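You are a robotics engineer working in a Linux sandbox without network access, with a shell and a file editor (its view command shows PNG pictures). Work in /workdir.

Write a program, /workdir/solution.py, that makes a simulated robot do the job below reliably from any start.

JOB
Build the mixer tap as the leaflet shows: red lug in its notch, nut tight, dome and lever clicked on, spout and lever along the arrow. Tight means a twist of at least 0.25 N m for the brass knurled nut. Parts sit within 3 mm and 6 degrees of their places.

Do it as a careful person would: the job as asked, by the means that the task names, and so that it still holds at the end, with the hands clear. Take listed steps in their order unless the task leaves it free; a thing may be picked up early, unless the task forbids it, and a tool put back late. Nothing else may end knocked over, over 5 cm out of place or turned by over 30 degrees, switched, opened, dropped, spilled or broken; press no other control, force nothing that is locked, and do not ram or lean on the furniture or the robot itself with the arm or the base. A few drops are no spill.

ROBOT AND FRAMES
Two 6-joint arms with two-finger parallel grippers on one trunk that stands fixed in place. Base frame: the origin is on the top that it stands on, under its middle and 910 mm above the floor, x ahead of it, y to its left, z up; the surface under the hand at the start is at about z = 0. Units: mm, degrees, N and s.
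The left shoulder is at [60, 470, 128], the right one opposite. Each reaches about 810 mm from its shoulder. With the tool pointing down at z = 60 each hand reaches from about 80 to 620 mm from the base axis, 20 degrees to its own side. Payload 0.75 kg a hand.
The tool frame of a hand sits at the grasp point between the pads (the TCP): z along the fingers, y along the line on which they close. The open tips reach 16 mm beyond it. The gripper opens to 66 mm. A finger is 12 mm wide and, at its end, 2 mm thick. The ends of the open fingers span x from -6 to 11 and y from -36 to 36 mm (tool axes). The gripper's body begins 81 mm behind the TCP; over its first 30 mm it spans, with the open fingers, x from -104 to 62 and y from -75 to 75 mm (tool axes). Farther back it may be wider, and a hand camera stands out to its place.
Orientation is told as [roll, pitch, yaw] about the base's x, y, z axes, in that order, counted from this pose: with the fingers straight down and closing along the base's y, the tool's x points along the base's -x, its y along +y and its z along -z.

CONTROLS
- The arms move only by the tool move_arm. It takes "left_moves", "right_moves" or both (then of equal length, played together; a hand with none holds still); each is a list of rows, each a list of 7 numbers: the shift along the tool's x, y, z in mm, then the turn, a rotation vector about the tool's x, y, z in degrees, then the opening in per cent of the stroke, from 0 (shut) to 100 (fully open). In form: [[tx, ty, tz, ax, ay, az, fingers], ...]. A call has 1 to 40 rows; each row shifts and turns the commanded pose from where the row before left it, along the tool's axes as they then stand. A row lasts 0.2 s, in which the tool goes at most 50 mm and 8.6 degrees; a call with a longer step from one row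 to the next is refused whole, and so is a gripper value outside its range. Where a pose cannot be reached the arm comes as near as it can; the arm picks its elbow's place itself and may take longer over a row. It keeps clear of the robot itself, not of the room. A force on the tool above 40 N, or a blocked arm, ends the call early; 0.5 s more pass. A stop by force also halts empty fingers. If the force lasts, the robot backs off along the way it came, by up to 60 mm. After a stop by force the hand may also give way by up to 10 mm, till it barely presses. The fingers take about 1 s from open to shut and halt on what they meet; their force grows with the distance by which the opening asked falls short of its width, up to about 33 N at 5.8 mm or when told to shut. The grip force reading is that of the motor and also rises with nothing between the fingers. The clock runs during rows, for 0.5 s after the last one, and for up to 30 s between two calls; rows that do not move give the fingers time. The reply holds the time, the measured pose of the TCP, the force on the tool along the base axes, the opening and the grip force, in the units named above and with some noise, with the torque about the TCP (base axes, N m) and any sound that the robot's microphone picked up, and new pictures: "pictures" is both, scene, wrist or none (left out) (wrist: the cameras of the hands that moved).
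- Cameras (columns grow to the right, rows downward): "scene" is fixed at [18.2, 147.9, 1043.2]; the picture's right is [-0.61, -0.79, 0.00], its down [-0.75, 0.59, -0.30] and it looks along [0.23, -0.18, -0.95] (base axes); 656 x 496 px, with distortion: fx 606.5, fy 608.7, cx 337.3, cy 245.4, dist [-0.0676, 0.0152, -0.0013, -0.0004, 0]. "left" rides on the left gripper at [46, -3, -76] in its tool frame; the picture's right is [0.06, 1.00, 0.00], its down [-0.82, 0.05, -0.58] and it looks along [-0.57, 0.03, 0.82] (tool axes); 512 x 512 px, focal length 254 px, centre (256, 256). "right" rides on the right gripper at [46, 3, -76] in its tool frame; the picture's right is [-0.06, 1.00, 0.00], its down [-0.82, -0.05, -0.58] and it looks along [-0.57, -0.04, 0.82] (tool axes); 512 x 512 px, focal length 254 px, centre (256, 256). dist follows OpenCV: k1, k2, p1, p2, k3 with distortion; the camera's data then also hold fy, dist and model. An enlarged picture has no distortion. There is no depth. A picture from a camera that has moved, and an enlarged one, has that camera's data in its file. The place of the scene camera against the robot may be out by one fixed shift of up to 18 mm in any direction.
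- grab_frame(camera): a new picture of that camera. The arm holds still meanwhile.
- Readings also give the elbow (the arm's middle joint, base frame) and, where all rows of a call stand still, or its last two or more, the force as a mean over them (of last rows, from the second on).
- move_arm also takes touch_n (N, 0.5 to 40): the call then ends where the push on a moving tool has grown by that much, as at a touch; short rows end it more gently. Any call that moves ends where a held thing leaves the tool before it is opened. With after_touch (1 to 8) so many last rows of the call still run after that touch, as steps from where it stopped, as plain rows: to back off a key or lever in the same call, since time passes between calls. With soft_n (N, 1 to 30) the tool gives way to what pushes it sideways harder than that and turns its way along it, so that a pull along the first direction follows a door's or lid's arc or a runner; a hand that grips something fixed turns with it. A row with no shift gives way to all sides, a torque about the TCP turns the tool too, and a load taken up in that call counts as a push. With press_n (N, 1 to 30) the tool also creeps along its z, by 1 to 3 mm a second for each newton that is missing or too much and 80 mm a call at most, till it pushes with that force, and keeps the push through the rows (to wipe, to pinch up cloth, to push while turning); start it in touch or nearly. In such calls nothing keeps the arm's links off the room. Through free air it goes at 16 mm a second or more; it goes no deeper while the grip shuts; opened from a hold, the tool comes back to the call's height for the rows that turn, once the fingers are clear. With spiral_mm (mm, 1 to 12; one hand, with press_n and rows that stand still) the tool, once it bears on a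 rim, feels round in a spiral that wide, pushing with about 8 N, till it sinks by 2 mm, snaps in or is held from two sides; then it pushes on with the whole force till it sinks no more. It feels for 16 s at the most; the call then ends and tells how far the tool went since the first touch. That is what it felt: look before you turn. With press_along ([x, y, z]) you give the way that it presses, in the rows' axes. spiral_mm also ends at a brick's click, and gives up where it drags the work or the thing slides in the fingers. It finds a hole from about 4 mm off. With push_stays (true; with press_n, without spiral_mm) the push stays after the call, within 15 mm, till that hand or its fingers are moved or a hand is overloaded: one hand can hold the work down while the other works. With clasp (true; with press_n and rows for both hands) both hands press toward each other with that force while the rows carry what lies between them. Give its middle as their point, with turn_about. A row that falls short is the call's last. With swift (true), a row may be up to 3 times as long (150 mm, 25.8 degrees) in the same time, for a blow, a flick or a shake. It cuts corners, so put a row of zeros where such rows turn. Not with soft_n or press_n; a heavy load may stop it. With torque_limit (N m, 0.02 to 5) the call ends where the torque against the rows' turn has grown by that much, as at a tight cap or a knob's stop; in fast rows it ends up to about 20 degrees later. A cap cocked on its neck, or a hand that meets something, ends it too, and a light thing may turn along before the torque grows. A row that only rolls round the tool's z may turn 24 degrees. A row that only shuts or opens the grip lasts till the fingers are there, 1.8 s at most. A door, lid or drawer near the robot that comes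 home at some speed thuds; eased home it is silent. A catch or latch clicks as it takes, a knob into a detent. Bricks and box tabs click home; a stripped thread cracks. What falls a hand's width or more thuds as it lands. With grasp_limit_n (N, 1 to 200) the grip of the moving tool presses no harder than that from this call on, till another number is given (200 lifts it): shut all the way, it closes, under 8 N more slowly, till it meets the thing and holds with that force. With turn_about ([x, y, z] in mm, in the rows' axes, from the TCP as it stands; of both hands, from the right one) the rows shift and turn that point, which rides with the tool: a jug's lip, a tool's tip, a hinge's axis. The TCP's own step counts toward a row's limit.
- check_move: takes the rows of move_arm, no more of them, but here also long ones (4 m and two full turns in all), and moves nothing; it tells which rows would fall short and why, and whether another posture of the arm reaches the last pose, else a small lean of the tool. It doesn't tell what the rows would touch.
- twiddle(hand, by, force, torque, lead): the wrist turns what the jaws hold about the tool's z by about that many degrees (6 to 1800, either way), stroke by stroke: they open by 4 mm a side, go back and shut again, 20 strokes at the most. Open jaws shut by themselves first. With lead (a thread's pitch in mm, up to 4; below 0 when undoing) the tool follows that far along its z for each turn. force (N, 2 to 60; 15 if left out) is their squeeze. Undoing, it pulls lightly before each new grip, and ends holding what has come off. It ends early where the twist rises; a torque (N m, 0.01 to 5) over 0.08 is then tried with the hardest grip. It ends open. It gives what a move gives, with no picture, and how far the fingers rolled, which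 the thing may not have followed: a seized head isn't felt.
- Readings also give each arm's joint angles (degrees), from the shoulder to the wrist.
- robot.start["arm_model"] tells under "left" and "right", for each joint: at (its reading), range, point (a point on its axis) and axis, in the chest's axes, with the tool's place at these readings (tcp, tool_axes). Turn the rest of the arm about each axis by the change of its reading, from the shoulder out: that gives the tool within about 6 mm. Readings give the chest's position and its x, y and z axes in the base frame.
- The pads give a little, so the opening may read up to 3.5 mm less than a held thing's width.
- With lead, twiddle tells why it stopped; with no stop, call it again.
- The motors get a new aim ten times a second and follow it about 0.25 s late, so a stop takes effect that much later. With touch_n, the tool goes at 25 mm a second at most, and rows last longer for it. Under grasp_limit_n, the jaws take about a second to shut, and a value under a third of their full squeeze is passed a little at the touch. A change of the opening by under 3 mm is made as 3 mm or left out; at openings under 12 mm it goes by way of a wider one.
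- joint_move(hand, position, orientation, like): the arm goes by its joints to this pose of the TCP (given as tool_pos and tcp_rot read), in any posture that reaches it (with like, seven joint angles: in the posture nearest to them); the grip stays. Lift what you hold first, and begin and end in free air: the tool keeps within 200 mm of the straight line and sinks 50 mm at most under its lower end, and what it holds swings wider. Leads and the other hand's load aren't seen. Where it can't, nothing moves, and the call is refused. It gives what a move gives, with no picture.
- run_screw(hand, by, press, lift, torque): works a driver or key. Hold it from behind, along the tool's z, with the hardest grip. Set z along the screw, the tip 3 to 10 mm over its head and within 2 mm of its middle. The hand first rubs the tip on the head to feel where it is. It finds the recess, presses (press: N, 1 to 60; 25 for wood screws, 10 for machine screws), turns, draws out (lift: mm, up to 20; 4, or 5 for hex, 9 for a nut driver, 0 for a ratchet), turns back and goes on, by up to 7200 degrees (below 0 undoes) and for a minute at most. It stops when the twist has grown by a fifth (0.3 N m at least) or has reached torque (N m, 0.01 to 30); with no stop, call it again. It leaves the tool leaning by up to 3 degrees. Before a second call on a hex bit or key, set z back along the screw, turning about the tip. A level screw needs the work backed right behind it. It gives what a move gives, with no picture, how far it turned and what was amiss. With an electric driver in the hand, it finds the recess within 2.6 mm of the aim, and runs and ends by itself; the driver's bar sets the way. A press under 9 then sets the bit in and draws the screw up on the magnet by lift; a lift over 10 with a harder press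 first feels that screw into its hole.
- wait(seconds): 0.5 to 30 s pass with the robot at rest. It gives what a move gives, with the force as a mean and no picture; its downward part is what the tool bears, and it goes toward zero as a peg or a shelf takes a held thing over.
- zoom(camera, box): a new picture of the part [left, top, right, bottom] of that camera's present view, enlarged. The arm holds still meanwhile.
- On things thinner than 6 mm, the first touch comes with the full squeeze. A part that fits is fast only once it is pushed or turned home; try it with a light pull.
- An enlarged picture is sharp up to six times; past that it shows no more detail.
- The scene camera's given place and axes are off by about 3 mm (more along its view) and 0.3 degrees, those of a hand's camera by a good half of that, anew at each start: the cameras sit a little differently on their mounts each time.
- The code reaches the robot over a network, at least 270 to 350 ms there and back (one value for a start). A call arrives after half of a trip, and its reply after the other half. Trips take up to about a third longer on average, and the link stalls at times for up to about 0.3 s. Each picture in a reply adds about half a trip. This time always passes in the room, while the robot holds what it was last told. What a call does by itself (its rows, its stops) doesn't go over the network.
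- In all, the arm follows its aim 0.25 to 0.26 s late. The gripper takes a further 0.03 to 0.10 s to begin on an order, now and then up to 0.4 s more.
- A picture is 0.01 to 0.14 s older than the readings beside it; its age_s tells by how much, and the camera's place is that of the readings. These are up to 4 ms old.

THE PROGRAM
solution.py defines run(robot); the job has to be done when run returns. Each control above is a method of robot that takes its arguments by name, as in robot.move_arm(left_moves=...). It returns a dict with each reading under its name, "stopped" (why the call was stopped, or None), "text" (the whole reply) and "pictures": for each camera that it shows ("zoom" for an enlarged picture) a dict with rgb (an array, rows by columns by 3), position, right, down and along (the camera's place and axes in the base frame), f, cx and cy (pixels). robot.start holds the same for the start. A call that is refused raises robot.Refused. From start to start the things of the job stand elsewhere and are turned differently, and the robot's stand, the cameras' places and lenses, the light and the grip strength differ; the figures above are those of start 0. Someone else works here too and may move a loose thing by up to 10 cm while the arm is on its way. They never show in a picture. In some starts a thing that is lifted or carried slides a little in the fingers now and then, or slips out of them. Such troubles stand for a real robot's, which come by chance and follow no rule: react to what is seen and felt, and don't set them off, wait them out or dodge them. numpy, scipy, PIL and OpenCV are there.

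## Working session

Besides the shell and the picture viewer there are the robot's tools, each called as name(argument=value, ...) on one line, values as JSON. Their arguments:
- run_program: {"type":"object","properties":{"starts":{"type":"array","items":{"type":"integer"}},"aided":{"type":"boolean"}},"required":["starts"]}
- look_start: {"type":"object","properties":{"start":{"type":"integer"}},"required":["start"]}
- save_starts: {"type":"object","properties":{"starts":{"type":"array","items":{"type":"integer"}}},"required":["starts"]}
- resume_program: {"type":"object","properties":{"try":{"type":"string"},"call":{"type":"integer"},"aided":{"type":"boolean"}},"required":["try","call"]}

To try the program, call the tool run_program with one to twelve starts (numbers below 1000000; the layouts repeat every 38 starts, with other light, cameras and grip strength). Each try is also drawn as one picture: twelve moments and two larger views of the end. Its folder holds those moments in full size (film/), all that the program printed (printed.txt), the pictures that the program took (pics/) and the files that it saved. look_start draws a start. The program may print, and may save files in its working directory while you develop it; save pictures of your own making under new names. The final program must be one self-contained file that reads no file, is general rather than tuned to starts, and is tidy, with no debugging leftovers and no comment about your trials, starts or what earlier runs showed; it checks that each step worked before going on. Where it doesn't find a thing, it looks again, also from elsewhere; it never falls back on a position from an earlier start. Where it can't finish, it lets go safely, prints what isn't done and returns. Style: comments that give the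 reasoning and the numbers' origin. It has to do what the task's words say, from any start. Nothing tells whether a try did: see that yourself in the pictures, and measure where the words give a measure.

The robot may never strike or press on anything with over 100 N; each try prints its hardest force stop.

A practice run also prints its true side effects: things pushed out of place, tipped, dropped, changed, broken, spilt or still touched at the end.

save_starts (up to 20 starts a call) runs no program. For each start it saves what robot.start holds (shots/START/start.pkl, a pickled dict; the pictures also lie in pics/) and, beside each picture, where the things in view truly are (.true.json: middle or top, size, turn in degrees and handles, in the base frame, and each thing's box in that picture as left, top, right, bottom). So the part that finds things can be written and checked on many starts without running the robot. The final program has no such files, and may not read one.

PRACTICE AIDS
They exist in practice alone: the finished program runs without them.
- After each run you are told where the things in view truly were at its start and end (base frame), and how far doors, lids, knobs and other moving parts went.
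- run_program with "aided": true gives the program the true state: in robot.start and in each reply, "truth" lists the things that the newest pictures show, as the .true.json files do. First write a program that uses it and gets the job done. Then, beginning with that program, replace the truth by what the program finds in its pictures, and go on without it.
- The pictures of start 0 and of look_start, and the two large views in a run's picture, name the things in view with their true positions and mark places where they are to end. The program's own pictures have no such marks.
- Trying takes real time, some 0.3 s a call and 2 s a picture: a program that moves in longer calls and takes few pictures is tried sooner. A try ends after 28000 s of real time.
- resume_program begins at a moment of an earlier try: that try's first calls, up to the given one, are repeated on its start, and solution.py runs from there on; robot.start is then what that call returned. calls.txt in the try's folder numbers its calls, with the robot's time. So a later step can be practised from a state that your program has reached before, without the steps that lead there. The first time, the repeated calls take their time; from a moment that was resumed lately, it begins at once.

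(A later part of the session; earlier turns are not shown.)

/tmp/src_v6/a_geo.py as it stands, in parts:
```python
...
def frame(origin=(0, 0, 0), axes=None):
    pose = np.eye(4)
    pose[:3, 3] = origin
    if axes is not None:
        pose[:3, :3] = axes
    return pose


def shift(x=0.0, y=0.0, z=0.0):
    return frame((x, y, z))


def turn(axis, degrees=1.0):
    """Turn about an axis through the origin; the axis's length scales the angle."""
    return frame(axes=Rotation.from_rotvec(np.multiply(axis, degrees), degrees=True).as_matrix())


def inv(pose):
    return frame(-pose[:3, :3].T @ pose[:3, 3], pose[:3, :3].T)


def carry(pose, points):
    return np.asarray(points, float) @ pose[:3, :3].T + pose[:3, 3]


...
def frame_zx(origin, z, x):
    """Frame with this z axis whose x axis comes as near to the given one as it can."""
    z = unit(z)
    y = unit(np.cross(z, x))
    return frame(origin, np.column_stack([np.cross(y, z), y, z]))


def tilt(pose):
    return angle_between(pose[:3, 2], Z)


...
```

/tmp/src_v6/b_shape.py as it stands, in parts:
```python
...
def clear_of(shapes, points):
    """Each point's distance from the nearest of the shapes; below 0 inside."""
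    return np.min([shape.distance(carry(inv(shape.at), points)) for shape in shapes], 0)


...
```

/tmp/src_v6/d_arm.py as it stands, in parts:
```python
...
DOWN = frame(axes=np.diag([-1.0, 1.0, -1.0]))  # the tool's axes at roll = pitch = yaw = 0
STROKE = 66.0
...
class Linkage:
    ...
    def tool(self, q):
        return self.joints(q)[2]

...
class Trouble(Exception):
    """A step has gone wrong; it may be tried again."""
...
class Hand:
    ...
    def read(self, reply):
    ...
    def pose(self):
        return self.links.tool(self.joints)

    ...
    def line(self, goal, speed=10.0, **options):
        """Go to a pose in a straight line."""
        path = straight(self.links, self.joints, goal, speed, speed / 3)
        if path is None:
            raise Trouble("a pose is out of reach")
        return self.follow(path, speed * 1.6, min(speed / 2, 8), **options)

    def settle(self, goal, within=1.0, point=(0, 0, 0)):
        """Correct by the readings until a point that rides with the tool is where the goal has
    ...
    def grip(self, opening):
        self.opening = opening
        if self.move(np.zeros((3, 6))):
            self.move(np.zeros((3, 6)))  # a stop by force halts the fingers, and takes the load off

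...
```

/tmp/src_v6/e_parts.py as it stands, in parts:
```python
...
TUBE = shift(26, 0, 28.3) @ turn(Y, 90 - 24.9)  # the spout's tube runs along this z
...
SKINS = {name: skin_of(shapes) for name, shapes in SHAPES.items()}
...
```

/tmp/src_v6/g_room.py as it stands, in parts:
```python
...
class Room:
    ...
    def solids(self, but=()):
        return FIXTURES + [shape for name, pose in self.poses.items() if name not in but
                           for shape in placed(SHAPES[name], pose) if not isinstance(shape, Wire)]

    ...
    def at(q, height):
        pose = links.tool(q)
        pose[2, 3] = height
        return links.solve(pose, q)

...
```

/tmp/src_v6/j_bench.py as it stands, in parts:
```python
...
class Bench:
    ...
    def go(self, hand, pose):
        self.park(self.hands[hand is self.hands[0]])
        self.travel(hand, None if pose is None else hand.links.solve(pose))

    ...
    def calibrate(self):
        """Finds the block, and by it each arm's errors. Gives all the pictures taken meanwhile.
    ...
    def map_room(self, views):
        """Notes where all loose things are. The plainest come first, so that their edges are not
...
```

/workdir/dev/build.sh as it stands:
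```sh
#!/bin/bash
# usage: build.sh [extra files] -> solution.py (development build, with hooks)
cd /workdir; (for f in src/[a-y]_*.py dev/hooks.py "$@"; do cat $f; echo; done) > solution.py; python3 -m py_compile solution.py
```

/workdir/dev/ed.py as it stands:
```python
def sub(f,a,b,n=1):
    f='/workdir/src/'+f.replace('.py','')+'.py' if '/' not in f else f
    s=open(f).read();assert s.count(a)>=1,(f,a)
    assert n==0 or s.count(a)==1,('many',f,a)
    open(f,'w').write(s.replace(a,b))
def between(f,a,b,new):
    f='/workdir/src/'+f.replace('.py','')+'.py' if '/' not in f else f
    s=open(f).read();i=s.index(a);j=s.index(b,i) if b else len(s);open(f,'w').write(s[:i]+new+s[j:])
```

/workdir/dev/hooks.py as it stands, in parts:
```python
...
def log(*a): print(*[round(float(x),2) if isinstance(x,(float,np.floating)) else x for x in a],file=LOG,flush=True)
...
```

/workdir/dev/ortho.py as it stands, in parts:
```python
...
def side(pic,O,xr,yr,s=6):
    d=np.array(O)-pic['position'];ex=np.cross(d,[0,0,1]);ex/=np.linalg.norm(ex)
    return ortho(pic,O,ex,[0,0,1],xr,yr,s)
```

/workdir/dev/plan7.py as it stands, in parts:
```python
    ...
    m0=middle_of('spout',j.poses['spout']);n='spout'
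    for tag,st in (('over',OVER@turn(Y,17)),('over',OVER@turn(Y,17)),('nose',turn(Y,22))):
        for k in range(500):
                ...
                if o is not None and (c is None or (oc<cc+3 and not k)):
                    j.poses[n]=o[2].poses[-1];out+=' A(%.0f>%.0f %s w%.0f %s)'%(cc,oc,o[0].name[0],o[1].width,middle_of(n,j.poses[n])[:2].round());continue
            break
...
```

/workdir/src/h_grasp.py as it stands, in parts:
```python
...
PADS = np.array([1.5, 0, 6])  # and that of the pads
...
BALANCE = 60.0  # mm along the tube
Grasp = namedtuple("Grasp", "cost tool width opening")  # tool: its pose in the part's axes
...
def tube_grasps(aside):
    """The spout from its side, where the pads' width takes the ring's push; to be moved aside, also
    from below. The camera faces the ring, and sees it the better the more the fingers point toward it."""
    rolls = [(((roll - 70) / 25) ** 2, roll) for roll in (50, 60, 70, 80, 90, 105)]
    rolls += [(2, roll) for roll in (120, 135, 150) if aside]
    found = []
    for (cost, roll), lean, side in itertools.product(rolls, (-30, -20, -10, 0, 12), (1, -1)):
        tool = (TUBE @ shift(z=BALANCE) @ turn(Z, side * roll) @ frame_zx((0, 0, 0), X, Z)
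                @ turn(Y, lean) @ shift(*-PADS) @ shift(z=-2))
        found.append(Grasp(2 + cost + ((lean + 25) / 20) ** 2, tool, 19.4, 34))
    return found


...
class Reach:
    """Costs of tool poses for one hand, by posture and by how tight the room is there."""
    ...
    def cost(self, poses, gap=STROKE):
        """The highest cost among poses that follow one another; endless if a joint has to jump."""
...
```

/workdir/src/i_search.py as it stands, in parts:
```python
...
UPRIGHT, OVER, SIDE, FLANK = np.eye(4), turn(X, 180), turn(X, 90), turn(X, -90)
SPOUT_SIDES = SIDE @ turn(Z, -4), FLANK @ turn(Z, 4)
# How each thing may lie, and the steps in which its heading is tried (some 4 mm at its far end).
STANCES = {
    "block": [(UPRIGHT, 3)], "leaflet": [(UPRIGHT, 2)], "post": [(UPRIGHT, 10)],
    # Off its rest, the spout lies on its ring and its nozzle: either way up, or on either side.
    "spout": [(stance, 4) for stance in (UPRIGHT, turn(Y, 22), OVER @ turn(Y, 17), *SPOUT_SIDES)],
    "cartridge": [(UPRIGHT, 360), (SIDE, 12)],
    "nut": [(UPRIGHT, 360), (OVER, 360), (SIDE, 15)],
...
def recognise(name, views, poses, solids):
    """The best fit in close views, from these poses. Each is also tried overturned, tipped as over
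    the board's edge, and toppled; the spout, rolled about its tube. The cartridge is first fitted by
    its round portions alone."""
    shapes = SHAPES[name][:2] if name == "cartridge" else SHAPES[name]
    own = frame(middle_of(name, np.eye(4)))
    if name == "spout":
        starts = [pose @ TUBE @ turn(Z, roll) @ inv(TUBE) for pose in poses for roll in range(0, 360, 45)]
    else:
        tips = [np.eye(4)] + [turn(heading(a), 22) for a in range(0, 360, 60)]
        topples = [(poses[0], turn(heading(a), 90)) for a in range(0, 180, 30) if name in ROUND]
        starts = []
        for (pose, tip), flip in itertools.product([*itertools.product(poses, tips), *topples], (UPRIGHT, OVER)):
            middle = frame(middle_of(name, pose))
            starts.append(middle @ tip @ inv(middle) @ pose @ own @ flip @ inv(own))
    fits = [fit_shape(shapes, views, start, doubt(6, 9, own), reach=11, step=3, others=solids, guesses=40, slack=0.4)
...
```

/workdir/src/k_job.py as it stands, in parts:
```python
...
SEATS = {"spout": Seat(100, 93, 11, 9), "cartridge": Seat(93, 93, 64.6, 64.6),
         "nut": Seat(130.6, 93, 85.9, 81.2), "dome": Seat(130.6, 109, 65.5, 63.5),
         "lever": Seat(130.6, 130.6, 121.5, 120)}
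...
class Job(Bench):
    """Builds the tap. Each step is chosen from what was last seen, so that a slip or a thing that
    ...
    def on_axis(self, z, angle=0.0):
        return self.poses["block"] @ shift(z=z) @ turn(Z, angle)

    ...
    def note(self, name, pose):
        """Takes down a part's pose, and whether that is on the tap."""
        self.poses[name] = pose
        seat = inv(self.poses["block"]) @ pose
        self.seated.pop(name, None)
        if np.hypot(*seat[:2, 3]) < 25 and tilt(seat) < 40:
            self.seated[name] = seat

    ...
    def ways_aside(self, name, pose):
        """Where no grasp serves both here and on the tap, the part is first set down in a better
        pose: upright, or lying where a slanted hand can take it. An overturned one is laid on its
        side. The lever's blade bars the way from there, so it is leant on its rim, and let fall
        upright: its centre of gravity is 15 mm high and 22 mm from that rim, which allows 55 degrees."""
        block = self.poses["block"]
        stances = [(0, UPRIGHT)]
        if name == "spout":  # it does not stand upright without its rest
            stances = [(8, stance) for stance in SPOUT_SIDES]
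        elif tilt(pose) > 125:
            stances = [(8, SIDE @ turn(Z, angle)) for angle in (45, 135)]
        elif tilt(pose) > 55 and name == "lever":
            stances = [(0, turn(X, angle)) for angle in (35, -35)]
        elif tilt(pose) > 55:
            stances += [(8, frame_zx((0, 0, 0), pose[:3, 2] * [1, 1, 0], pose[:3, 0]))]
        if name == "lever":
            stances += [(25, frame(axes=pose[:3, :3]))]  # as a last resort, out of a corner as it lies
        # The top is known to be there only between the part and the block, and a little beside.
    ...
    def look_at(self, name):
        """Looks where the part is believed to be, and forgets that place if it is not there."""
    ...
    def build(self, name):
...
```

```bash
cd /workdir; cat > /tmp/e3.py <<'EOF'
exec(open('/workdir/dev/ed.py').read())
sub('i_search','''SPOUT_SIDES = SIDE @ turn(Z, -4), FLANK @ turn(Z, 4)
''','''# Off its rest, the spout lies on its ring and its nozzle; here, by how far it has rolled from upright.
# By its centre of gravity, it comes to lie on its side from any roll between 40 and 145 degrees.
ROLLED = {roll: turn(Y, 4) @ turn(X, roll) @ turn(Y, 20) for roll in (0, 90, -90, 120, -120, 180)}
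''')
sub('i_search','''    # Off its rest, the spout lies on its ring and its nozzle: either way up, or on either side.
    "spout": [(stance, 4) for stance in (UPRIGHT, turn(Y, 22), OVER @ turn(Y, 17), *SPOUT_SIDES)],
''','''    "spout": [(UPRIGHT, 4)] + [(ROLLED[roll], 4) for roll in (0, 90, -90, 180)],
''')
sub('i_search','for roll in range(0, 360, 45)]','for roll in range(0, 360, 30)]')
sub('k_job','''            stances = [(8, stance) for stance in SPOUT_SIDES]
''','''            stances = [(cost, ROLLED[side * roll]) for cost, roll in ((8, 90), (10, 120)) for side in (1, -1)]
''')
sub('h_grasp','(120, 135, 150) if aside','(120, 135, 150, 165) if aside')
EOF
python3 /tmp/e3.py; (WHY=1 timeout 500 python3 dev/plan7.py 1 17 3 5 9 0 1 2 > /tmp/p1.txt 2>&1 &); WHY=1 timeout 500 python3 dev/plan7.py 2 12 20 25 31 33 35 36 > /tmp/p2.txt 2>&1; sleep 15; cat /tmp/p1.txt /tmp/p2.txt | grep -v nose
```

```text
17 2s over [ 216. -198.] y22 A(inf>21 r w19 [ 216. -198.]) home 14 w19
17 2s over [ 140. -141.] y-58 A(inf>23 r w19 [ 310. -201.]) home 13 w19
3 1s over [ 186. -149.] y-180 A(inf>21 r w19 [ 186. -149.]) home 12 w19
3 1s over [ 264. -167.] y22 A(inf>22 r w19 [ 100. -243.]) home 12 w19
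5 1s over [ 312. -196.] y152 A(inf>20 r w19 [ 228. -162.]) home 11 w19
5 1s over [ 280. -272.] y142 A(inf>18 r w19 [ 280. -272.]) home 5 w19
9 1s over [ 159. -215.] y85 A(inf>18 r w19 [ 159. -215.]) home 9 w19
9 1s over [ 277. -177.] y-52 A(inf>19 r w19 [ 277. -177.]) home 11 w19
0 1s over [ 201. -278.] y134 A(inf>18 r w19 [ 201. -278.]) home 12 w19
0 1s over [ 219. -238.] y-81 A(inf>18 r w19 [ 219. -238.]) home 10 w19
1 2s over [ 305. -229.] y82 A(inf>20 r w19 [ 305. -229.]) home 12 w19
1 1s over [  88. -199.] y139 A(inf>18 r w19 [  88. -199.]) home 9 w19
2 1s over [ 301. -237.] y40 A(inf>21 r w19 [ 143. -152.]) home 8 w19
2 1s over [ 263. -280.] y98 A(inf>18 r w19 [ 263. -280.]) home 8 w19
12 1s over [ 282. -160.] y67 A(inf>24 r w19 [ 360. -116.]) home 11 w19
12 1s over [ 381. -300.] y38 A(inf>18 r w19 [ 381. -300.]) home 6 w19
20 1s over [ 189. -245.] y139 A(inf>19 r w19 [ 189. -245.]) home 10 w19
20 1s over [ 406. -316.] y71 A(inf>19 r w19 [ 406. -316.]) home 10 w19
25 1s over [ 241. -245.] y168 A(inf>18 r w19 [ 241. -245.]) home 5 w19
25 1s over [ 309. -203.] y-145 A(inf>19 r w19 [ 309. -203.]) home 10 w19
31 1s over [ 220. -225.] y18 A(inf>19 r w19 [ 220. -225.]) home 8 w19
31 1s over [ 327. -263.] y112 A(inf>18 r w19 [ 327. -263.]) home 7 w19
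33 2s over [ 218. -181.] y9 A(inf>26 r w19 [ 307. -194.]) A(inf>16 r w19 [ 307. -194.]) home 8 w19
     left floor 11 ways 41 grasps 0 []
     right floor 11 ways 41 grasps 0 []
33 2s over [ 326. -168.] y76 NONE
35 2s over [199. -81.] y-24 A(inf>22 r w19 [ 310. -224.]) A(inf>16 r w19 [ 310. -224.]) home 7 w19
35 1s over [ 193. -199.] y111 A(inf>18 r w19 [ 193. -199.]) home 5 w19
36 1s over [ 248. -197.] y-163 A(inf>19 r w19 [ 159. -214.]) home 8 w19
36 1s over [ 402. -300.] y-119 A(inf>18 r w19 [ 402. -300.]) home 6 w19
```

```bash
cd /workdir; cat dev/spoutonly.py; cat > dev/chaos5.py <<'EOF'
# development only: lets the spout fall rolled over, to practise the recovery; ends after the spout
DROP={'spout':int(globals().get('NDROP',1))}
_hover=Job.hover
def hover(self,hand,angle,t):
    n=hand.load
    if DROP.get(n):
        DROP[n]-=1
        rng=np.random.default_rng(int(hand.reply['time_s']*10))
        goal=self.on_axis(SEATS[n].clear+12,angle)@inv(hand.hold)
        reach=Reach(self.room,hand,margin=5);here=hand.pose[:3,3]
        for k in range(1500):
            f=rng.uniform(0.0,0.7);at=here*(1-f)+goal[:3,3]*f+rng.normal(size=3)*40;at[2]=rng.uniform(90,150)
            P=frame(at)@turn(Z,rng.uniform(0,360))@turn(Y,rng.uniform(-95,95))@turn(X,rng.uniform(-95,95))@DOWN
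            S=carry(P@hand.hold,SKINS[n])
            if tilt(P@hand.hold)>150-k/12 and S[:,2].min()>25 and reach.cost([P])<8 and clear_of(self.room.solids([n]),S).min()>20 and clear_of(self.room.solids([n]),S*[1,1,0]+[0,0,45]).min()>5: break
        else: P=hand.pose
        self.go(hand,P);log('CHAOS drop',n,at,tilt(P@hand.hold))
        hand.grip(STROKE);hand.line(shift(z=20)@hand.pose@shift(z=-30),10);hand.grip(0)
        raise Trouble('the held thing left the tool')
    return _hover(self,hand,angle,t)
Job.hover=hover
EOF
dev/build.sh dev/spoutonly.py
```

```text
# development only: builds the spout alone, with a deliberate error of aim at the first try
ERR=[(4.5,0),(-4.5,0),(0,4.5),(0,-4.5),(3.5,3.5),(-3.5,-3.5)]
_hang=Job.hang
def hang(self,hand,angle):
    if not getattr(self,'erred',0):
        self.erred=1
        e=ERR[int(self.robot.start['left_tool_pos'][0]*10)%6];log('HOOK aim error',e)
        B=self.poses['block'];self.set_block(B@shift(*carry(turn(Z,angle),(*e,0))))
        hand.settle(self.on_axis(96,angle)@inv(hand.hold),.8,hand.hold[:3,3])
    return _hang(self,hand,angle)
Job.hang=hang
def _run(self):
    self.map_room(self.calibrate());log('===== spout');self.build('spout')
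Job.run=_run
```

resume_program(try="069_start1119", call=78)

```text
start 1119: the program crashed; ended at 264 s after 0 calls; force stops 0; side effects: none; picture: runs/070_start1119/film.png
truly, at the start (base frame, mm): tap body block middle [244.0, -17.0, 84.0], turned -90.0 degrees; tap cartridge middle [148.0, 270.0, 42.0], turned -156.0 degrees; swivel spout middle [177.0, -191.0, 29.0], turned 178.0 degrees; brass knurled nut middle [255.0, 282.0, 23.0], turned -89.0 degrees; chrome dome cover middle [315.0, 163.0, 36.0], turned -60.0 degrees; tap lever middle [376.0, 284.0, 28.0], turned 19.0 degrees; tap parts board middle [284.0, -17.0, 40.0], turned -90.0 degrees; tap leaflet middle [563.0, -12.0, 133.0], turned -90.0 degrees
truly, at the end (base frame, mm): tap body block middle [244.0, -17.0, 84.0], turned -90.0 degrees; tap cartridge middle [148.0, 270.0, 42.0], turned -156.0 degrees; swivel spout middle [177.0, -164.0, 34.0], turned 155.0 degrees; brass knurled nut middle [255.0, 282.0, 23.0], turned -89.0 degrees; chrome dome cover middle [315.0, 163.0, 36.0], turned -60.0 degrees; tap lever middle [376.0, 284.0, 28.0], turned 19.0 degrees; tap parts board middle [284.0, -17.0, 40.0], turned -90.0 degrees
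Traceback (most recent call last):
  File "solution.py", line 2398, in run
    job = Job(robot)
  File "solution.py", line 1684, in __init__
    super().__init__(robot)
    ~~~~~~~~~~~~~~~~^^^^^^^
  File "solution.py", line 1418, in __init__
    self.hands = [Hand(robot, "left"), Hand(robot, "right")]
                  ~~~~^^^^^^^^^^^^^^^
  File "solution.py", line 583, in __init__
    stated = View(robot.start["pictures"][name]).pose
                  ~~~~~~~~~~~~~~~~~~~~~~~^^^^^^
KeyError: 'left'
```

```bash
cd /workdir; grep -n "class Hand" -A48 src/d_arm.py; grep -ln "resum" dev/*.py; ls shots | tr '\n' ' '
```

```text
108:class Hand:
109-    """One arm with its gripper and camera. All poses are true ones: the joints' zero errors and
110-    the camera's seat, once measured, are applied to the readings and taken off the commands."""
111-
112-    # A joint stays behind its command, by friction. These degrees are a good half of what small
113-    # moves show: the rest creeps away, and too much would make the corrections overshoot.
114-    DRAG = np.array([0.08, 0.38, 0.22, 0.05, 0.08, 0.05])
115-
116-    def __init__(self, robot, name):
117-        self.robot, self.name = robot, name
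118-        self.side = 1 if name == "left" else -1
119-        self.links = Linkage(robot.start["arm_model"][name], robot.start["chest position"][2] * Z)
120-        self.park = self.links.solve(shift(300, 470 * self.side, 300) @ DOWN)
121-        self.zero = np.zeros(6)
122-        self.lag = np.zeros(6)
123-        self.opening = STROKE
124-        self.load = None  # name of the part in the fingers
125-        self.hold = None  # its pose in the tool's axes
126-        self.grasp = None  # how it was taken
127-        self.snaps = 0  # how many were heard so far
128-        self.barred = []  # poses that this arm has failed to get to
129-        self.read(robot.start)
130-        # The camera's place as the task gives it. A picture's stated pose is this one, carried by
131-        # the readings, plus a fixed error; so a picture also tells the readings of its moment.
132-        self.nominal = frame_zx((46.46, -2.78 * self.side, -76.1),
133-                                (-0.574, 0.0343 * self.side, 0.8181), (0.0597 * self.side, 0.9982, 0))
134-        self.mount = self.nominal
135-        stated = View(robot.start["pictures"][name]).pose
136-        carried = self.links.tool(self.q) @ self.nominal
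137-        self.stated_error = carried[:3, 3] - stated[:3, 3], carried[:3, :3] @ stated[:3, :3].T
138-
139-    def read(self, reply):
140-        self.reply = reply
141-        self.gap = reply[self.name + "_finger_gap"]
142-        self.force = np.array(reply.get(self.name + "_mean force", reply[self.name + "_force"]))
143-        self.torque = np.array(reply[self.name + "_wrist_torque"])
144-        self.snaps += bool(re.search("heard:.*(snap|click)", reply["text"]))
145-        axes = Rotation.from_euler("xyz", reply[self.name + "_tcp_rot"], degrees=True).as_matrix()
146-        self.q = np.array(reply[self.name + "_joint angles"])[Linkage.MOVING]
147-        self._refine(frame(reply[self.name + "_tool_pos"], axes) @ DOWN)
148-
149-    def _refine(self, pose):
150-        """The pose is read more finely than the joints (0.1 degree is 0.7 mm at arm's length)."""
151-        q = self.links.solve(pose, self.q)
152-        if q is not None and np.abs(q - self.q).max() < 2:
153-            self.q = q
154-
155-    @property
156-    def joints(self):
0 1 10 1096 11 12 13 14 15 16 17 18 19 2 20 21 22 23 24 25 26 27 28 29 3 30 31 32 33 34 35 36 37 38 39 4 5 6 7 8 9 
```

save_starts(starts=[1119])

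```text
shots/1119: start.pkl, pics/000_scene.true.json, pics/000_right.true.json, pics/000_left.true.json
```

```bash
cd /workdir; cat > dev/resume.py <<'EOF'
# development only: a resumed try has no pictures in robot.start
_run0=run
def run(robot):
    if 'left' not in robot.start.get('pictures',{}):
        r=robot.move_arm(left_moves=[[0,0,0,0,0,0,100]]*6,right_moves=[[0,0,0,0,0,0,100]]*6,pictures='both')
        st=dict(robot.start);st.update(r);robot.start.update(st)
    _run0(robot)
EOF
cat > dev/spoutend.py <<'EOF'
# development only: ends after the spout; first looks for it on the bare tap
def _run(self):
    self.map_room(self.calibrate());log('===== spout')
    if FALSE and 'spout' in self.poses:
        P=self.poses['spout']
        for k in range(FALSE):
            self.troubles=k;self.note('spout',self.on_axis(11));self.look_at('spout');log('FALSE?', 'spout' in self.poses)
        self.note('spout',P)
    self.build('spout')
Job.run=_run
FALSE=3
EOF
dev/build.sh dev/spoutend.py dev/resume.py
```

```text
(no output)
```

resume_program(try="069_start1119", call=79)

```text
start 1119: the program ran to its end; ended at 1039 s after 266 calls; force stops 0; side effects: none; picture: runs/072_start1119/film.png
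truly, at the start (base frame, mm): tap body block middle [244.0, -17.0, 84.0], turned -90.0 degrees; tap cartridge middle [148.0, 270.0, 42.0], turned -156.0 degrees; swivel spout middle [177.0, -191.0, 29.0], turned 178.0 degrees; brass knurled nut middle [255.0, 282.0, 23.0], turned -89.0 degrees; chrome dome cover middle [315.0, 163.0, 36.0], turned -60.0 degrees; tap lever middle [376.0, 284.0, 28.0], turned 19.0 degrees; tap parts board middle [284.0, -17.0, 40.0], turned -90.0 degrees; tap leaflet middle [563.0, -12.0, 133.0], turned -90.0 degrees
truly, at the end (base frame, mm): tap body block middle [245.0, -17.0, 84.0], turned -90.0 degrees; tap cartridge middle [148.0, 268.0, 42.0], turned -156.0 degrees; swivel spout middle [243.0, -43.0, 133.0], turned -91.0 degrees; brass knurled nut middle [255.0, 280.0, 23.0], turned -89.0 degrees; chrome dome cover middle [316.0, 162.0, 36.0], turned -60.0 degrees; tap lever middle [376.0, 283.0, 28.0], turned 20.0 degrees
The tap is built.
```

```bash
cd /workdir; grep -v "^  press\|^   \|^  recog\|^ block" runs/072_start1119/log.txt | cut -c1-170 | head -90
```

```text
spot block 0.43 [213.14  24.92  66.    -0.    -0.   -93.  ] -0.0
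left seat [-0.45 -1.87  3.73  0.14  0.26  0.09] 0.67
spot block 0.53 [255.  35.  66.   0.   0. -90.] 0.0
right seat [-2.    0.16  2.14 -0.07  0.35 -0.07] 0.69
calibrated [246.63  47.47  62.68  -0.34   0.23 -90.99] [1.   0.64 0.59 2.27 1.71 1.87 2.28 2.87] [ 1.73  0.64  0.32 -6.25 -0.28  0.71] [-0.2   0.03  0.31  1.34 -1.63 -3.1
inspect spout 0.47 0.57 1284 mid [ 180. -161.   32.] tilt 165 yaw 154
inspect nut 0.67 0.66 999 mid [254. 288.  20.] tilt 1 yaw -91
inspect dome 0.73 0.72 643 mid [315. 170.  33.] tilt 0 yaw -90
  red 0.35
inspect cartridge 0.49 0.55 818 mid [148. 276.  40.] tilt 1 yaw -157
inspect lever 0.57 0.59 1082 mid [375. 291.  23.] tilt 3 yaw 19
post [(np.float64(0.39), array([ 387., -215.,    8.])), (np.float64(0.39), array([ 387., -215.,    8.])), (np.float64(0.13), array([ 351., -218.,    7.]))]
===== spout
check spout 0.28 [(0.35, 555), (0.07, 166)] [ -1.07  -0.04   9.8    2.34  -0.01 163.1 ]
check heading 0.2 [(0.32, 574), (0.04, 380), (0.11, 99)] [ -0.79  -0.97  10.63   2.5    1.61 172.2 ]
FALSE? False
check spout 0.29 [(0.35, 554), (0.07, 158)] [ -1.98  -0.81  10.83   2.68   0.78 174.72]
check heading 0.21 [(0.34, 573), (0.07, 376), (0.04, 125)] [ -2.02  -0.67  10.78   2.85   1.06 169.36]
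FALSE? False
check spout 0.24 [(0.36, 591), (0.07, 294), (0.08, 121)] [-0.74 -0.14  9.41  0.    1.34 94.36]
FALSE? False
choose spout  inf None
choose spout aside 19.46 ('right', 19.4, 'lean', 134, 'way', 10)
 refit spout 0.61 359 0 [-0.06 -2.86  0.56  0.04  0.4  -0.42]
 shut spout t=590.8 gap=20.2 F=[ 0.2  0.2 -0.5] T=[0.07 0.   0.02]
 refit spout 0.56 128 0 [-1.74 -1.3   0.5  -0.95  1.52  0.01]
inspect spout 0.35 0.52 1014 mid [ 181. -163.   22.] tilt 96 yaw -32
choose spout  inf None
choose spout aside inf None
inspect spout 0.39 0.53 817 mid [ 182. -162.   21.] tilt 92 yaw -33
nudge spout 27.59 ('right', 'lean', 0, array([  22.57, -128.03]))
inspect spout 0.03 0.08 1095 mid [ 185. -238.   18.] tilt 95 yaw -25
inspect spout 0.44 0.48 1118 mid [ 171. -196.   18.] tilt 90 yaw 2
choose spout  inf None
choose spout aside inf None
inspect spout 0.44 0.48 1117 mid [ 171. -196.   19.] tilt 90 yaw 2
nudge spout 25.93 ('right', 'lean', 0, array([ 32.14, -38.3 ]))
inspect spout 0.44 0.48 1123 mid [ 169. -199.   19.] tilt 90 yaw 4
choose spout  inf None
choose spout aside inf None
inspect spout 0.45 0.48 1119 mid [ 169. -199.   18.] tilt 90 yaw 4
nudge spout 26.09 ('right', 'lean', 0, array([ 32.14, -38.3 ]))
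inspect spout 0.41 0.46 1126 mid [ 169. -201.   19.] tilt 90 yaw 6
choose spout  inf None
choose spout aside inf None
inspect spout 0.41 0.46 1119 mid [ 169. -201.   19.] tilt 90 yaw 6
nudge spout 26.1 ('right', 'lean', 20, array([ 38.3 , -32.14]))
inspect spout 0.41 0.44 1110 mid [ 168. -203.   21.] tilt 90 yaw 8
choose spout  13.12 ('right', 19.4, 'lean', 90, 'way', 4.3)
choose spout aside 14.58 ('right', 19.4, 'lean', 90, 'way', 8)
 refit spout 0.56 399 0 [-1.33 -1.91 -2.95 -0.39 -0.47  1.33]
 shut spout t=866.1 gap=20.2 F=[-0.1 -0.5 -0.4] T=[ 0.04  0.   -0.04]
 refit spout 0.63 125 0 [-2.3  -0.07  2.49  0.15  0.88  0.71]
 slid spout 2.03
 refit spout 0.56 104 1 [-5.78 -3.75 -4.39  0.46 -0.32 -1.6 ]
 refit spout 0.64 125 0 [ 0.02 -0.8   0.19 -0.28  0.   -0.12]
 above [  0.07  -0.51  96.72   0.41   0.07 120.14] t=899.2 gap=19.3 F=[ 0.2  0.5 -0.7] T=[-0.08 -0.01 -0.06]
 refit spout 0.63 125 0 [-0.32 -0.61  0.11  0.19  0.18 -0.02]
 hang [  0.45   0.16  75.14  -0.41   0.25 119.87] t=902.4 gap=19.3 F=[ 0.5  0.4 -1.8] T=[-0.09 -0.04  0.02]
 refit spout 0.63 126 0 [-0.29  0.56 -0.03  0.39  0.08 -0.4 ]
 hang [ -0.29  -0.43  57.07  -1.13   0.83 119.58] t=904.7 gap=19.3 F=[-1.1 -1.2 -1.3] T=[-0.12 -0.01 -0.07]
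check spout 0.61 [(0.73, 818), (0.48, 282), (0.14, 119)] [  0.37  -0.81  43.47  -3.25   2.81 120.31]
check heading 0.56 [(0.61, 672), (0.59, 418), (0.4, 228)] [ -1.21  -0.75  43.62  -2.56   3.34 120.58]
stroke spout -121 176.73 ('left', 'lean', np.float64(0.0), 'arc', -121)
 refit spout 0.61 476 0 [-0.08 -0.73 -2.02 -0.47  0.31  0.31]
 shut spout t=969.1 gap=52.9 F=[ 2.3 -4.3  3.1] T=[ 0.16 -0.11 -0.02]
  click 10 [ 0.5  -0.15  6.26  0.44 -1.04 -0.42] t=993.3 gap=52.9 F=[-1.4  3.1 11.6] T=[ 0.89  0.   -0.01]
  click 14 [ 0.81 -0.08  6.06  0.54 -1.24 -0.44] t=995.3 gap=52.9 F=[-1.2  3.1 14.4] T=[ 1.06  0.04 -0.01]
  click 18 [ 1.29  0.05  6.02  0.52 -1.53 -0.55] t=997.3 gap=52.9 F=[-2.4  5.7 17.9] T=[ 0.83 -0.11 -0.05]
  click 22 [ 1.72  0.2   5.72  0.61 -1.84 -0.48] t=999.3 gap=52.9 F=[-3.6  9.1 22.6] T=[ 0.8  -0.14 -0.01]
  click 26 [ 2.18  0.99  3.02  0.7  -2.14 -0.44] t=1001.3 gap=53.2 F=[-4.3 10.9 24.6] T=[ 0.71 -0.13 -0.01]
  click 30 [ 1.84  0.72  1.91  0.67 -2.33 -0.58] t=1003.3 gap=53.2 F=[-5.6 14.2 31.1] T=[ 0.67 -0.05  0.01]
check spout 0.44 [(0.48, 592), (0.37, 286), (0.38, 122)] [-0.09  0.36  8.87  0.11 -0.45 -1.1 ]
check heading 0.57 [(0.67, 361), (0.55, 445), (0.45, 215)] [ 0.39 -1.66  8.88 -1.4   0.52 -1.71]
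```

```bash
cd /workdir; python3 - <<'EOF'
s=open('/workdir/dev/plan7.py').read()
s=s.replace("j.poses[n]=o[2].poses[-1];out+=","E=o[2].poses[-1];j.poses[n]=settle(E);out+=")
s=s.replace("rng=np.random","""def settle(E):
    c=[E@TUBE@turn(Z,a)@inv(TUBE) for a in (0,30,-30)];P=min(c,key=lambda P:abs(tilt(P)-90))
    return shift(z=-carry(P,SKINS['spout'])[:,2].min())@P
rng=np.random""",1)
s=s.replace("(('over',OVER@turn(Y,17)),('over',OVER@turn(Y,17)),('nose',turn(Y,22)))","[('over',ROLLED[180])]*2+[('side',ROLLED[90]),('side',ROLLED[-90])]")
open('/workdir/dev/plan7.py','w').write(s)
EOF
(timeout 550 python3 dev/plan7.py 1 $(seq 0 18) > /tmp/p1.txt 2>&1 &); timeout 550 python3 dev/plan7.py 2 $(seq 19 37) > /tmp/p2.txt 2>&1; sleep 10; cat /tmp/p1.txt /tmp/p2.txt > /tmp/pa.txt; for t in over side; do echo $t $(grep -c $t /tmp/pa.txt) none $(grep $t /tmp/pa.txt | grep -c NONE) "after aside" $(grep $t /tmp/pa.txt | grep NONE | grep -c "A("); done; grep NONE /tmp/pa.txt
```

```text
over 76 none 3 after aside 0
side 76 none 11 after aside 0
3 1s side [ 248. -149.] y175 NONE
4 1s over [420. -22.] y-75 NONE
6 1s side [ 357. -249.] y-51 NONE
7 1s side [ 152. -147.] y137 NONE
8 1s side [ 291. -206.] y25 NONE
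15 1s side [ 313. -253.] y41 NONE
17 1s side [ 158. -157.] y-19 NONE
18 1s side [ 287. -235.] y-134 NONE
25 1s side [ 413. -257.] y-99 NONE
25 1s side [ 245. -196.] y-40 NONE
27 1s side [ 343. -278.] y-20 NONE
28 1s over [ 360. -172.] y25 NONE
36 1s side [ 231. -135.] y-34 NONE
37 1s over [ 369. -214.] y57 NONE
```

```bash
cd /workdir; cat > /tmp/rev.py <<'EOF'
_tg=tube_grasps
def tube_grasps(aside):
    f=_tg(aside)
    if aside:
        P=frame(PADS+[0,0,2])
        f+=[Grasp(g.cost+4,g.tool@P@turn(Z,180)@inv(P),g.width,g.opening) for g in f]
    return f
EOF
sed 's#^rng=np.random#exec(open("/tmp/rev.py").read())\nrng=np.random#' dev/plan7.py > /tmp/plan7r.py
(WHY=1 timeout 550 python3 /tmp/plan7r.py 1 $(seq 0 18) > /tmp/p1.txt 2>&1 &); WHY=1 timeout 550 python3 /tmp/plan7r.py 2 $(seq 19 37) > /tmp/p2.txt 2>&1; sleep 15; cat /tmp/p1.txt /tmp/p2.txt > /tmp/pb.txt; grep -B2 NONE /tmp/pb.txt | grep -v "^--"; grep -n "def look" -A32 src/d_arm.py
```

```text
     left floor 11 ways 69 grasps 2 [15]
     right floor 11 ways 69 grasps 13 [15, 17, 24, 32, 41]
4 2s over [420. -22.] y-75 NONE
     left floor 11 ways 261 grasps 0 []
     right floor 11 ways 261 grasps 0 []
6 2s side [ 357. -249.] y-51 NONE
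     left floor 11 ways 210 grasps 0 []
     right floor 11 ways 210 grasps 0 []
8 2s side [ 291. -206.] y25 NONE
     left floor 11 ways 133 grasps 0 []
     right floor 11 ways 133 grasps 0 []
15 2s side [ 313. -253.] y41 NONE
     left floor 11 ways 35 grasps 0 []
     right floor 11 ways 35 grasps 0 []
17 2s side [ 158. -157.] y-19 NONE
     left floor 11 ways 115 grasps 0 []
     right floor 11 ways 115 grasps 0 []
18 1s side [ 287. -235.] y-134 NONE
     left floor 11 ways 517 grasps 0 []
     right floor 11 ways 517 grasps 0 []
25 2s side [ 413. -257.] y-99 NONE
     left floor 11 ways 187 grasps 0 []
     right floor 11 ways 187 grasps 0 []
25 2s side [ 245. -196.] y-40 NONE
     left floor 11 ways 138 grasps 0 []
     right floor 11 ways 138 grasps 0 []
27 2s side [ 343. -278.] y-20 NONE
     left floor 11 ways 103 grasps 0 []
     right floor 11 ways 103 grasps 0 []
36 2s side [ 231. -135.] y-34 NONE
     left floor 11 ways 125 grasps 0 []
     right floor 11 ways 125 grasps 0 []
37 2s over [ 369. -214.] y57 NONE
248:    def look(self, points=None, border=6.0):
249-        """A picture; with points, an enlarged one that holds them and a border (mm) round them."""
250-        if points is None:
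251-            return self.view(self.robot.grab_frame(camera=self.name)["pictures"][self.name])
252-        local = carry(inv(self.pose @ self.mount), points)
253-        local = np.vstack([local + border * way for way in (X, -X, Y, -Y, Z, -Z)])
254-        pixels = np.clip(256 + 254 * local[:, :2] / np.maximum(local[:, 2:], 20), 0, 512)
255-        half = int(np.clip(np.ptp(pixels, axis=0).max() / 2, 48, 256))
256-        u, v = np.clip((pixels.min(0) + pixels.max(0)) / 2, half, 512 - half).astype(int).tolist()
257-        box = [u - half, v - half, u + half, v + half]
258-        return self.view(self.robot.zoom(camera=self.name, box=box)["pictures"]["zoom"])
259-
260-    def view(self, picture):
261-        stated = View(picture).pose
262-        offset, axes = self.stated_error
263-        self._refine(frame(stated[:3, 3] + offset, axes @ stated[:3, :3]) @ inv(self.nominal))
264-        view = View(picture, self.pose @ self.mount)
265-        view.hand, view.q = self, self.q
266-        for side in (1, -1):
267-            # Each finger's outline, 2 mm generous, continued out of the picture.
268-            outline = [(x, side * (self.gap / 2 + y), z) for x, y, z in (
269-                (10, -2, 18), (21, 26, -37), (31, 26, -45), (31, 150, -45), (-60, 150, -70),
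270-                (-60, 8, -70), (-28, 6, -55), (-3, -2, 17))]
271-            cv2.fillPoly(view.free, [view.project(carry(self.pose, outline)).astype(np.int32)], 0)
272-        return view
273-
274-
275-def straight(links, q, goal, speed, spin):
276-    """Joint angles along the straight line from the posture q to a pose, or None."""
277-    start = links.tool(q)
278-    way = untwist(inv(start) @ goal)
279-    n = int(max(np.linalg.norm(way[:3]) / speed, np.linalg.norm(way[3:]) / spin)) + 1
280-    path = [q]
```

```bash
cd /workdir; cat > /tmp/rev.py <<'EOF'
_tg=tube_grasps
def tube_grasps(aside):
    f=_tg(aside)
    if aside:
        f+=[Grasp(g.cost+4,TUBE@shift(z=d)@inv(TUBE)@g.tool,g.width,g.opening) for g in f for d in (-28,30)]
    return f
EOF
(WHY=1 timeout 550 python3 /tmp/plan7r.py 1 $(seq 0 18) > /tmp/p1.txt 2>&1 &); WHY=1 timeout 550 python3 /tmp/plan7r.py 2 $(seq 19 37) > /tmp/p2.txt 2>&1; sleep 15; cat /tmp/p1.txt /tmp/p2.txt > /tmp/pb.txt; grep NONE /tmp/pb.txt | grep -v "^--"
```

```text
3 2s side [ 248. -149.] y175 NONE
6 1s side [ 357. -249.] y-51 NONE
18 2s side [ 287. -235.] y-134 NONE
25 1s side [ 413. -257.] y-99 NONE
25 1s side [ 245. -196.] y-40 NONE
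28 1s over [ 360. -172.] y25 NONE
36 2s side [ 231. -135.] y-34 NONE
```

```bash
cd /workdir; cat > /tmp/e4.py <<'EOF'
exec(open('/workdir/dev/ed.py').read())
between('h_grasp','def tube_grasps(','def tip_grasps','''def tube_grasps(aside):
    """The spout from its side, where the pads' width takes the ring's push. The camera faces the ring,
    and sees it the better the more the fingers point toward it. Only to be moved aside, it may also be
    taken from below, and up to 30 mm off its balance, which makes 0.09 N m."""
    rolls = [(((roll - 70) / 25) ** 2, roll) for roll in (50, 60, 70, 80, 90, 105)]
    rolls += [(2, roll) for roll in (120, 135, 150, 165) if aside]
    found = []
    for (cost, roll), off, lean, side in itertools.product(
            rolls, (0, -28, 30) if aside else [0], (-30, -20, -10, 0, 12), (1, -1)):
        tool = (TUBE @ shift(z=BALANCE + off) @ turn(Z, side * roll) @ frame_zx((0, 0, 0), X, Z)
                @ turn(Y, lean) @ shift(*-PADS) @ shift(z=-2))
        found.append(Grasp(2 + cost + abs(off) / 5 + ((lean + 25) / 20) ** 2, tool, 19.4, 34))
    return found


''')
EOF
python3 /tmp/e4.py; sed -i 's/^FALSE=3/FALSE=0/' dev/spoutend.py; dev/build.sh dev/spoutend.py dev/chaos5.py
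```

```text
(no output)
```

run_program(starts=[17,3,9,20,25,31])

```text
start 17: the program ran to its end; ended at 518 s after 179 calls; force stops 0; side effects: none; picture: runs/073_start17/film.png
truly, at the start (base frame, mm): tap body block middle [244.0, -17.0, 84.0], turned -90.0 degrees; tap cartridge middle [148.0, 270.0, 42.0], turned -156.0 degrees; swivel spout middle [177.0, -191.0, 29.0], turned 178.0 degrees; brass knurled nut middle [255.0, 282.0, 23.0], turned -89.0 degrees; chrome dome cover middle [315.0, 163.0, 36.0], turned -60.0 degrees; tap lever middle [376.0, 284.0, 28.0], turned 19.0 degrees; tap parts board middle [284.0, -17.0, 40.0], turned -90.0 degrees; tap leaflet middle [563.0, -12.0, 133.0], turned -90.0 degrees
truly, at the end (base frame, mm): tap body block middle [244.0, -17.0, 84.0], turned -90.0 degrees; tap cartridge middle [149.0, 270.0, 42.0], turned -156.0 degrees; swivel spout middle [243.0, -43.0, 133.0], turned -91.0 degrees; brass knurled nut middle [255.0, 282.0, 23.0], turned -89.0 degrees; chrome dome cover middle [315.0, 163.0, 36.0], turned -60.0 degrees; tap lever middle [376.0, 284.0, 28.0], turned 19.0 degrees
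Trying again: stopped in row 10 (right hand): the held thing left the tool; the commanded pose is now the measured one.
The spout is not in the fingers.
Trying again: stopped in row 6 (right hand): the held thing left the tool; the commanded pose is now the measured one.
The spout is not in the fingers.
The tap is built.

start 3: the program ran to its end; ended at 533 s after 211 calls; force stops 0; side effects: none; picture: runs/073_start3/film.png
truly, at the start (base frame, mm): tap body block middle [202.0, -11.0, 84.0], turned -16.0 degrees; tap cartridge middle [143.0, 239.0, 42.0], turned -71.0 degrees; swivel spout middle [255.0, -177.0, 67.0], turned -1.0 degrees; brass knurled nut middle [248.0, 340.0, 23.0], turned 142.0 degrees; chrome dome cover middle [159.0, 359.0, 36.0], turned -164.0 degrees; tap lever middle [340.0, 247.0, 28.0], turned -93.0 degrees; tap parts board middle [255.0, 23.0, 40.0], turned -91.0 degrees; tap leaflet middle [598.0, -81.0, 133.0], turned -89.0 degrees
truly, at the end (base frame, mm): tap body block middle [202.0, -10.0, 84.0], turned -16.0 degrees; tap cartridge middle [144.0, 239.0, 42.0], turned -71.0 degrees; swivel spout middle [227.0, -17.0, 133.0], turned -16.0 degrees; brass knurled nut middle [249.0, 340.0, 23.0], turned 142.0 degrees; chrome dome cover middle [159.0, 360.0, 36.0], turned -164.0 degrees; tap lever middle [340.0, 248.0, 28.0], turned -93.0 degrees
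Trying again: the held thing left the tool.
The spout is not in the fingers.
Trying again: the robot keeps its arm from going there.
Trying again: the robot keeps its arm from going there.
Trying again: the robot keeps its arm from going there.
Trying again: the robot keeps its arm from going there.
Trying again: the robot keeps its arm from going there.
Trying again: the robot keeps its arm from going there.
Trying again: the robot keeps its arm from going there.
Trying again: the robot keeps its arm from going there.
Trying again: the robot keeps its arm from going there.
Trying again: the robot keeps its arm from going there.
Trying again: the robot keeps its arm from going there.
Trying again: the robot keeps its arm from going there.
Trying again: the robot keeps its arm from going there.
Trying again: the robot keeps its arm from going there.
Trying again: the robot keeps its arm from going there.
Trying again: the robot keeps its arm from going there.
Trying again: the robot keeps its arm from going there.
Trying again: the robot keeps its arm from going there.
Trying again: the robot keeps its arm from going there.
The tap is built.

start 9: the program ran to its end; ended at 605 s after 221 calls; force stops 0; side effects: none; picture: runs/073_start9/film.png
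truly, at the start (base frame, mm): tap body block middle [223.0, 34.0, 84.0], turned -173.0 degrees; tap cartridge middle [156.0, 369.0, 33.0], turned 48.0 degrees; swivel spout middle [302.0, -253.0, 30.0], turned 100.0 degrees; brass knurled nut middle [265.0, 341.0, 20.0], turned 81.0 degrees; chrome dome cover middle [161.0, 240.0, 36.0], turned -16.0 degrees; tap lever middle [433.0, 285.0, 28.0], turned 35.0 degrees; tap parts board middle [271.0, -12.0, 40.0], turned -94.0 degrees; tap leaflet middle [603.0, -72.0, 133.0], turned -95.0 degrees
truly, at the end (base frame, mm): tap body block middle [224.0, 33.0, 84.0], turned -174.0 degrees; tap cartridge middle [156.0, 369.0, 33.0], turned 48.0 degrees; swivel spout middle [199.0, 31.0, 133.0], turned -174.0 degrees; brass knurled nut middle [265.0, 342.0, 20.0], turned 81.0 degrees; chrome dome cover middle [162.0, 239.0, 36.0], turned -16.0 degrees; tap lever middle [433.0, 285.0, 28.0], turned 35.0 degrees
Trying again: the held thing left the tool.
The spout is not in the fingers.
Trying again: the fingers meet something short of the spout.
Trying again: the fingers meet something short of the spout.
Trying again: the fingers meet something short of the spout.
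Trying again: the fingers meet something short of the spout.
The tap is built.

start 20: the program ran to its end; ended at 503 s after 176 calls; force stops 0; side effects: none; picture: runs/073_start20/film.png
truly, at the start (base frame, mm): tap body block middle [244.0, -78.0, 84.0], turned -25.0 degrees; tap cartridge middle [142.0, 128.0, 42.0], turned 135.0 degrees; swivel spout middle [290.0, -338.0, 25.0], turned -50.0 degrees; brass knurled nut middle [274.0, 362.0, 14.0], turned 69.0 degrees; chrome dome cover middle [280.0, 152.0, 36.0], turned -92.0 degrees; tap lever middle [391.0, 364.0, 19.0], turned 173.0 degrees; tap leaflet middle [584.0, -124.0, 133.0], turned -84.0 degrees; tap parts board middle [268.0, -43.0, 40.0], turned -92.0 degrees
truly, at the end (base frame, mm): tap body block middle [245.0, -77.0, 84.0], turned -25.0 degrees; tap cartridge middle [143.0, 129.0, 42.0], turned 135.0 degrees; swivel spout middle [269.0, -87.0, 133.0], turned -25.0 degrees; brass knurled nut middle [274.0, 362.0, 14.0], turned 69.0 degrees; chrome dome cover middle [281.0, 153.0, 36.0], turned -92.0 degrees; tap lever middle [391.0, 364.0, 19.0], turned 173.0 degrees
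Trying again: the held thing left the tool.
The spout is not in the fingers.
The tap is built.

start 25: the program ran to its end; ended at 490 s after 166 calls; force stops 0; side effects: none; picture: runs/073_start25/film.png
truly, at the start (base frame, mm): tap body block middle [188.0, 14.0, 80.0], turned -174.0 degrees; tap cartridge middle [138.0, 263.0, 42.0], turned 115.0 degrees; swivel spout middle [293.0, -228.0, 67.0], turned 2.0 degrees; brass knurled nut middle [210.0, 328.0, 19.0], turned -11.0 degrees; chrome dome cover middle [250.0, -134.0, 36.0], turned -56.0 degrees; tap lever middle [349.0, 336.0, 15.0], turned 166.0 degrees; tap parts board middle [279.0, -28.0, 40.0], turned -88.0 degrees
truly, at the end (base frame, mm): tap body block middle [189.0, 15.0, 80.0], turned -174.0 degrees; tap cartridge middle [138.0, 263.0, 42.0], turned 115.0 degrees; swivel spout middle [161.0, 12.0, 128.0], turned -174.0 degrees; brass knurled nut middle [210.0, 328.0, 19.0], turned -11.0 degrees; chrome dome cover middle [252.0, -134.0, 36.0], turned -56.0 degrees; tap lever middle [349.0, 337.0, 15.0], turned 166.0 degrees
Trying again: the held thing left the tool.
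The spout is not in the fingers.
The tap is built.

start 31: the program ran to its end; ended at 596 s after 208 calls; force stops 0; side effects: none; picture: runs/073_start31/film.png
truly, at the start (base frame, mm): tap body block middle [292.0, -16.0, 84.0], turned -83.0 degrees; tap cartridge middle [191.0, 295.0, 42.0], turned -118.0 degrees; swivel spout middle [288.0, -200.0, 67.0], turned -3.0 degrees; brass knurled nut middle [289.0, 340.0, 23.0], turned -110.0 degrees; chrome dome cover middle [326.0, 202.0, 36.0], turned 151.0 degrees; tap lever middle [433.0, 295.0, 28.0], turned 54.0 degrees; tap parts board middle [291.0, 0.0, 40.0], turned -93.0 degrees; tap leaflet middle [610.0, -28.0, 133.0], turned -95.0 degrees
truly, at the end (base frame, mm): tap body block middle [294.0, -18.0, 84.0], turned -83.0 degrees; tap cartridge middle [192.0, 294.0, 42.0], turned -118.0 degrees; swivel spout middle [296.0, -44.0, 133.0], turned -83.0 degrees; brass knurled nut middle [289.0, 339.0, 23.0], turned -110.0 degrees; chrome dome cover middle [326.0, 201.0, 36.0], turned 151.0 degrees; tap lever middle [433.0, 295.0, 28.0], turned 54.0 degrees
Trying again: the held thing left the tool.
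Trying again: the right arm finds no clear way.
Trying again: the right arm finds no clear way.
Trying again: the right arm finds no clear way.
The tap is built.
```

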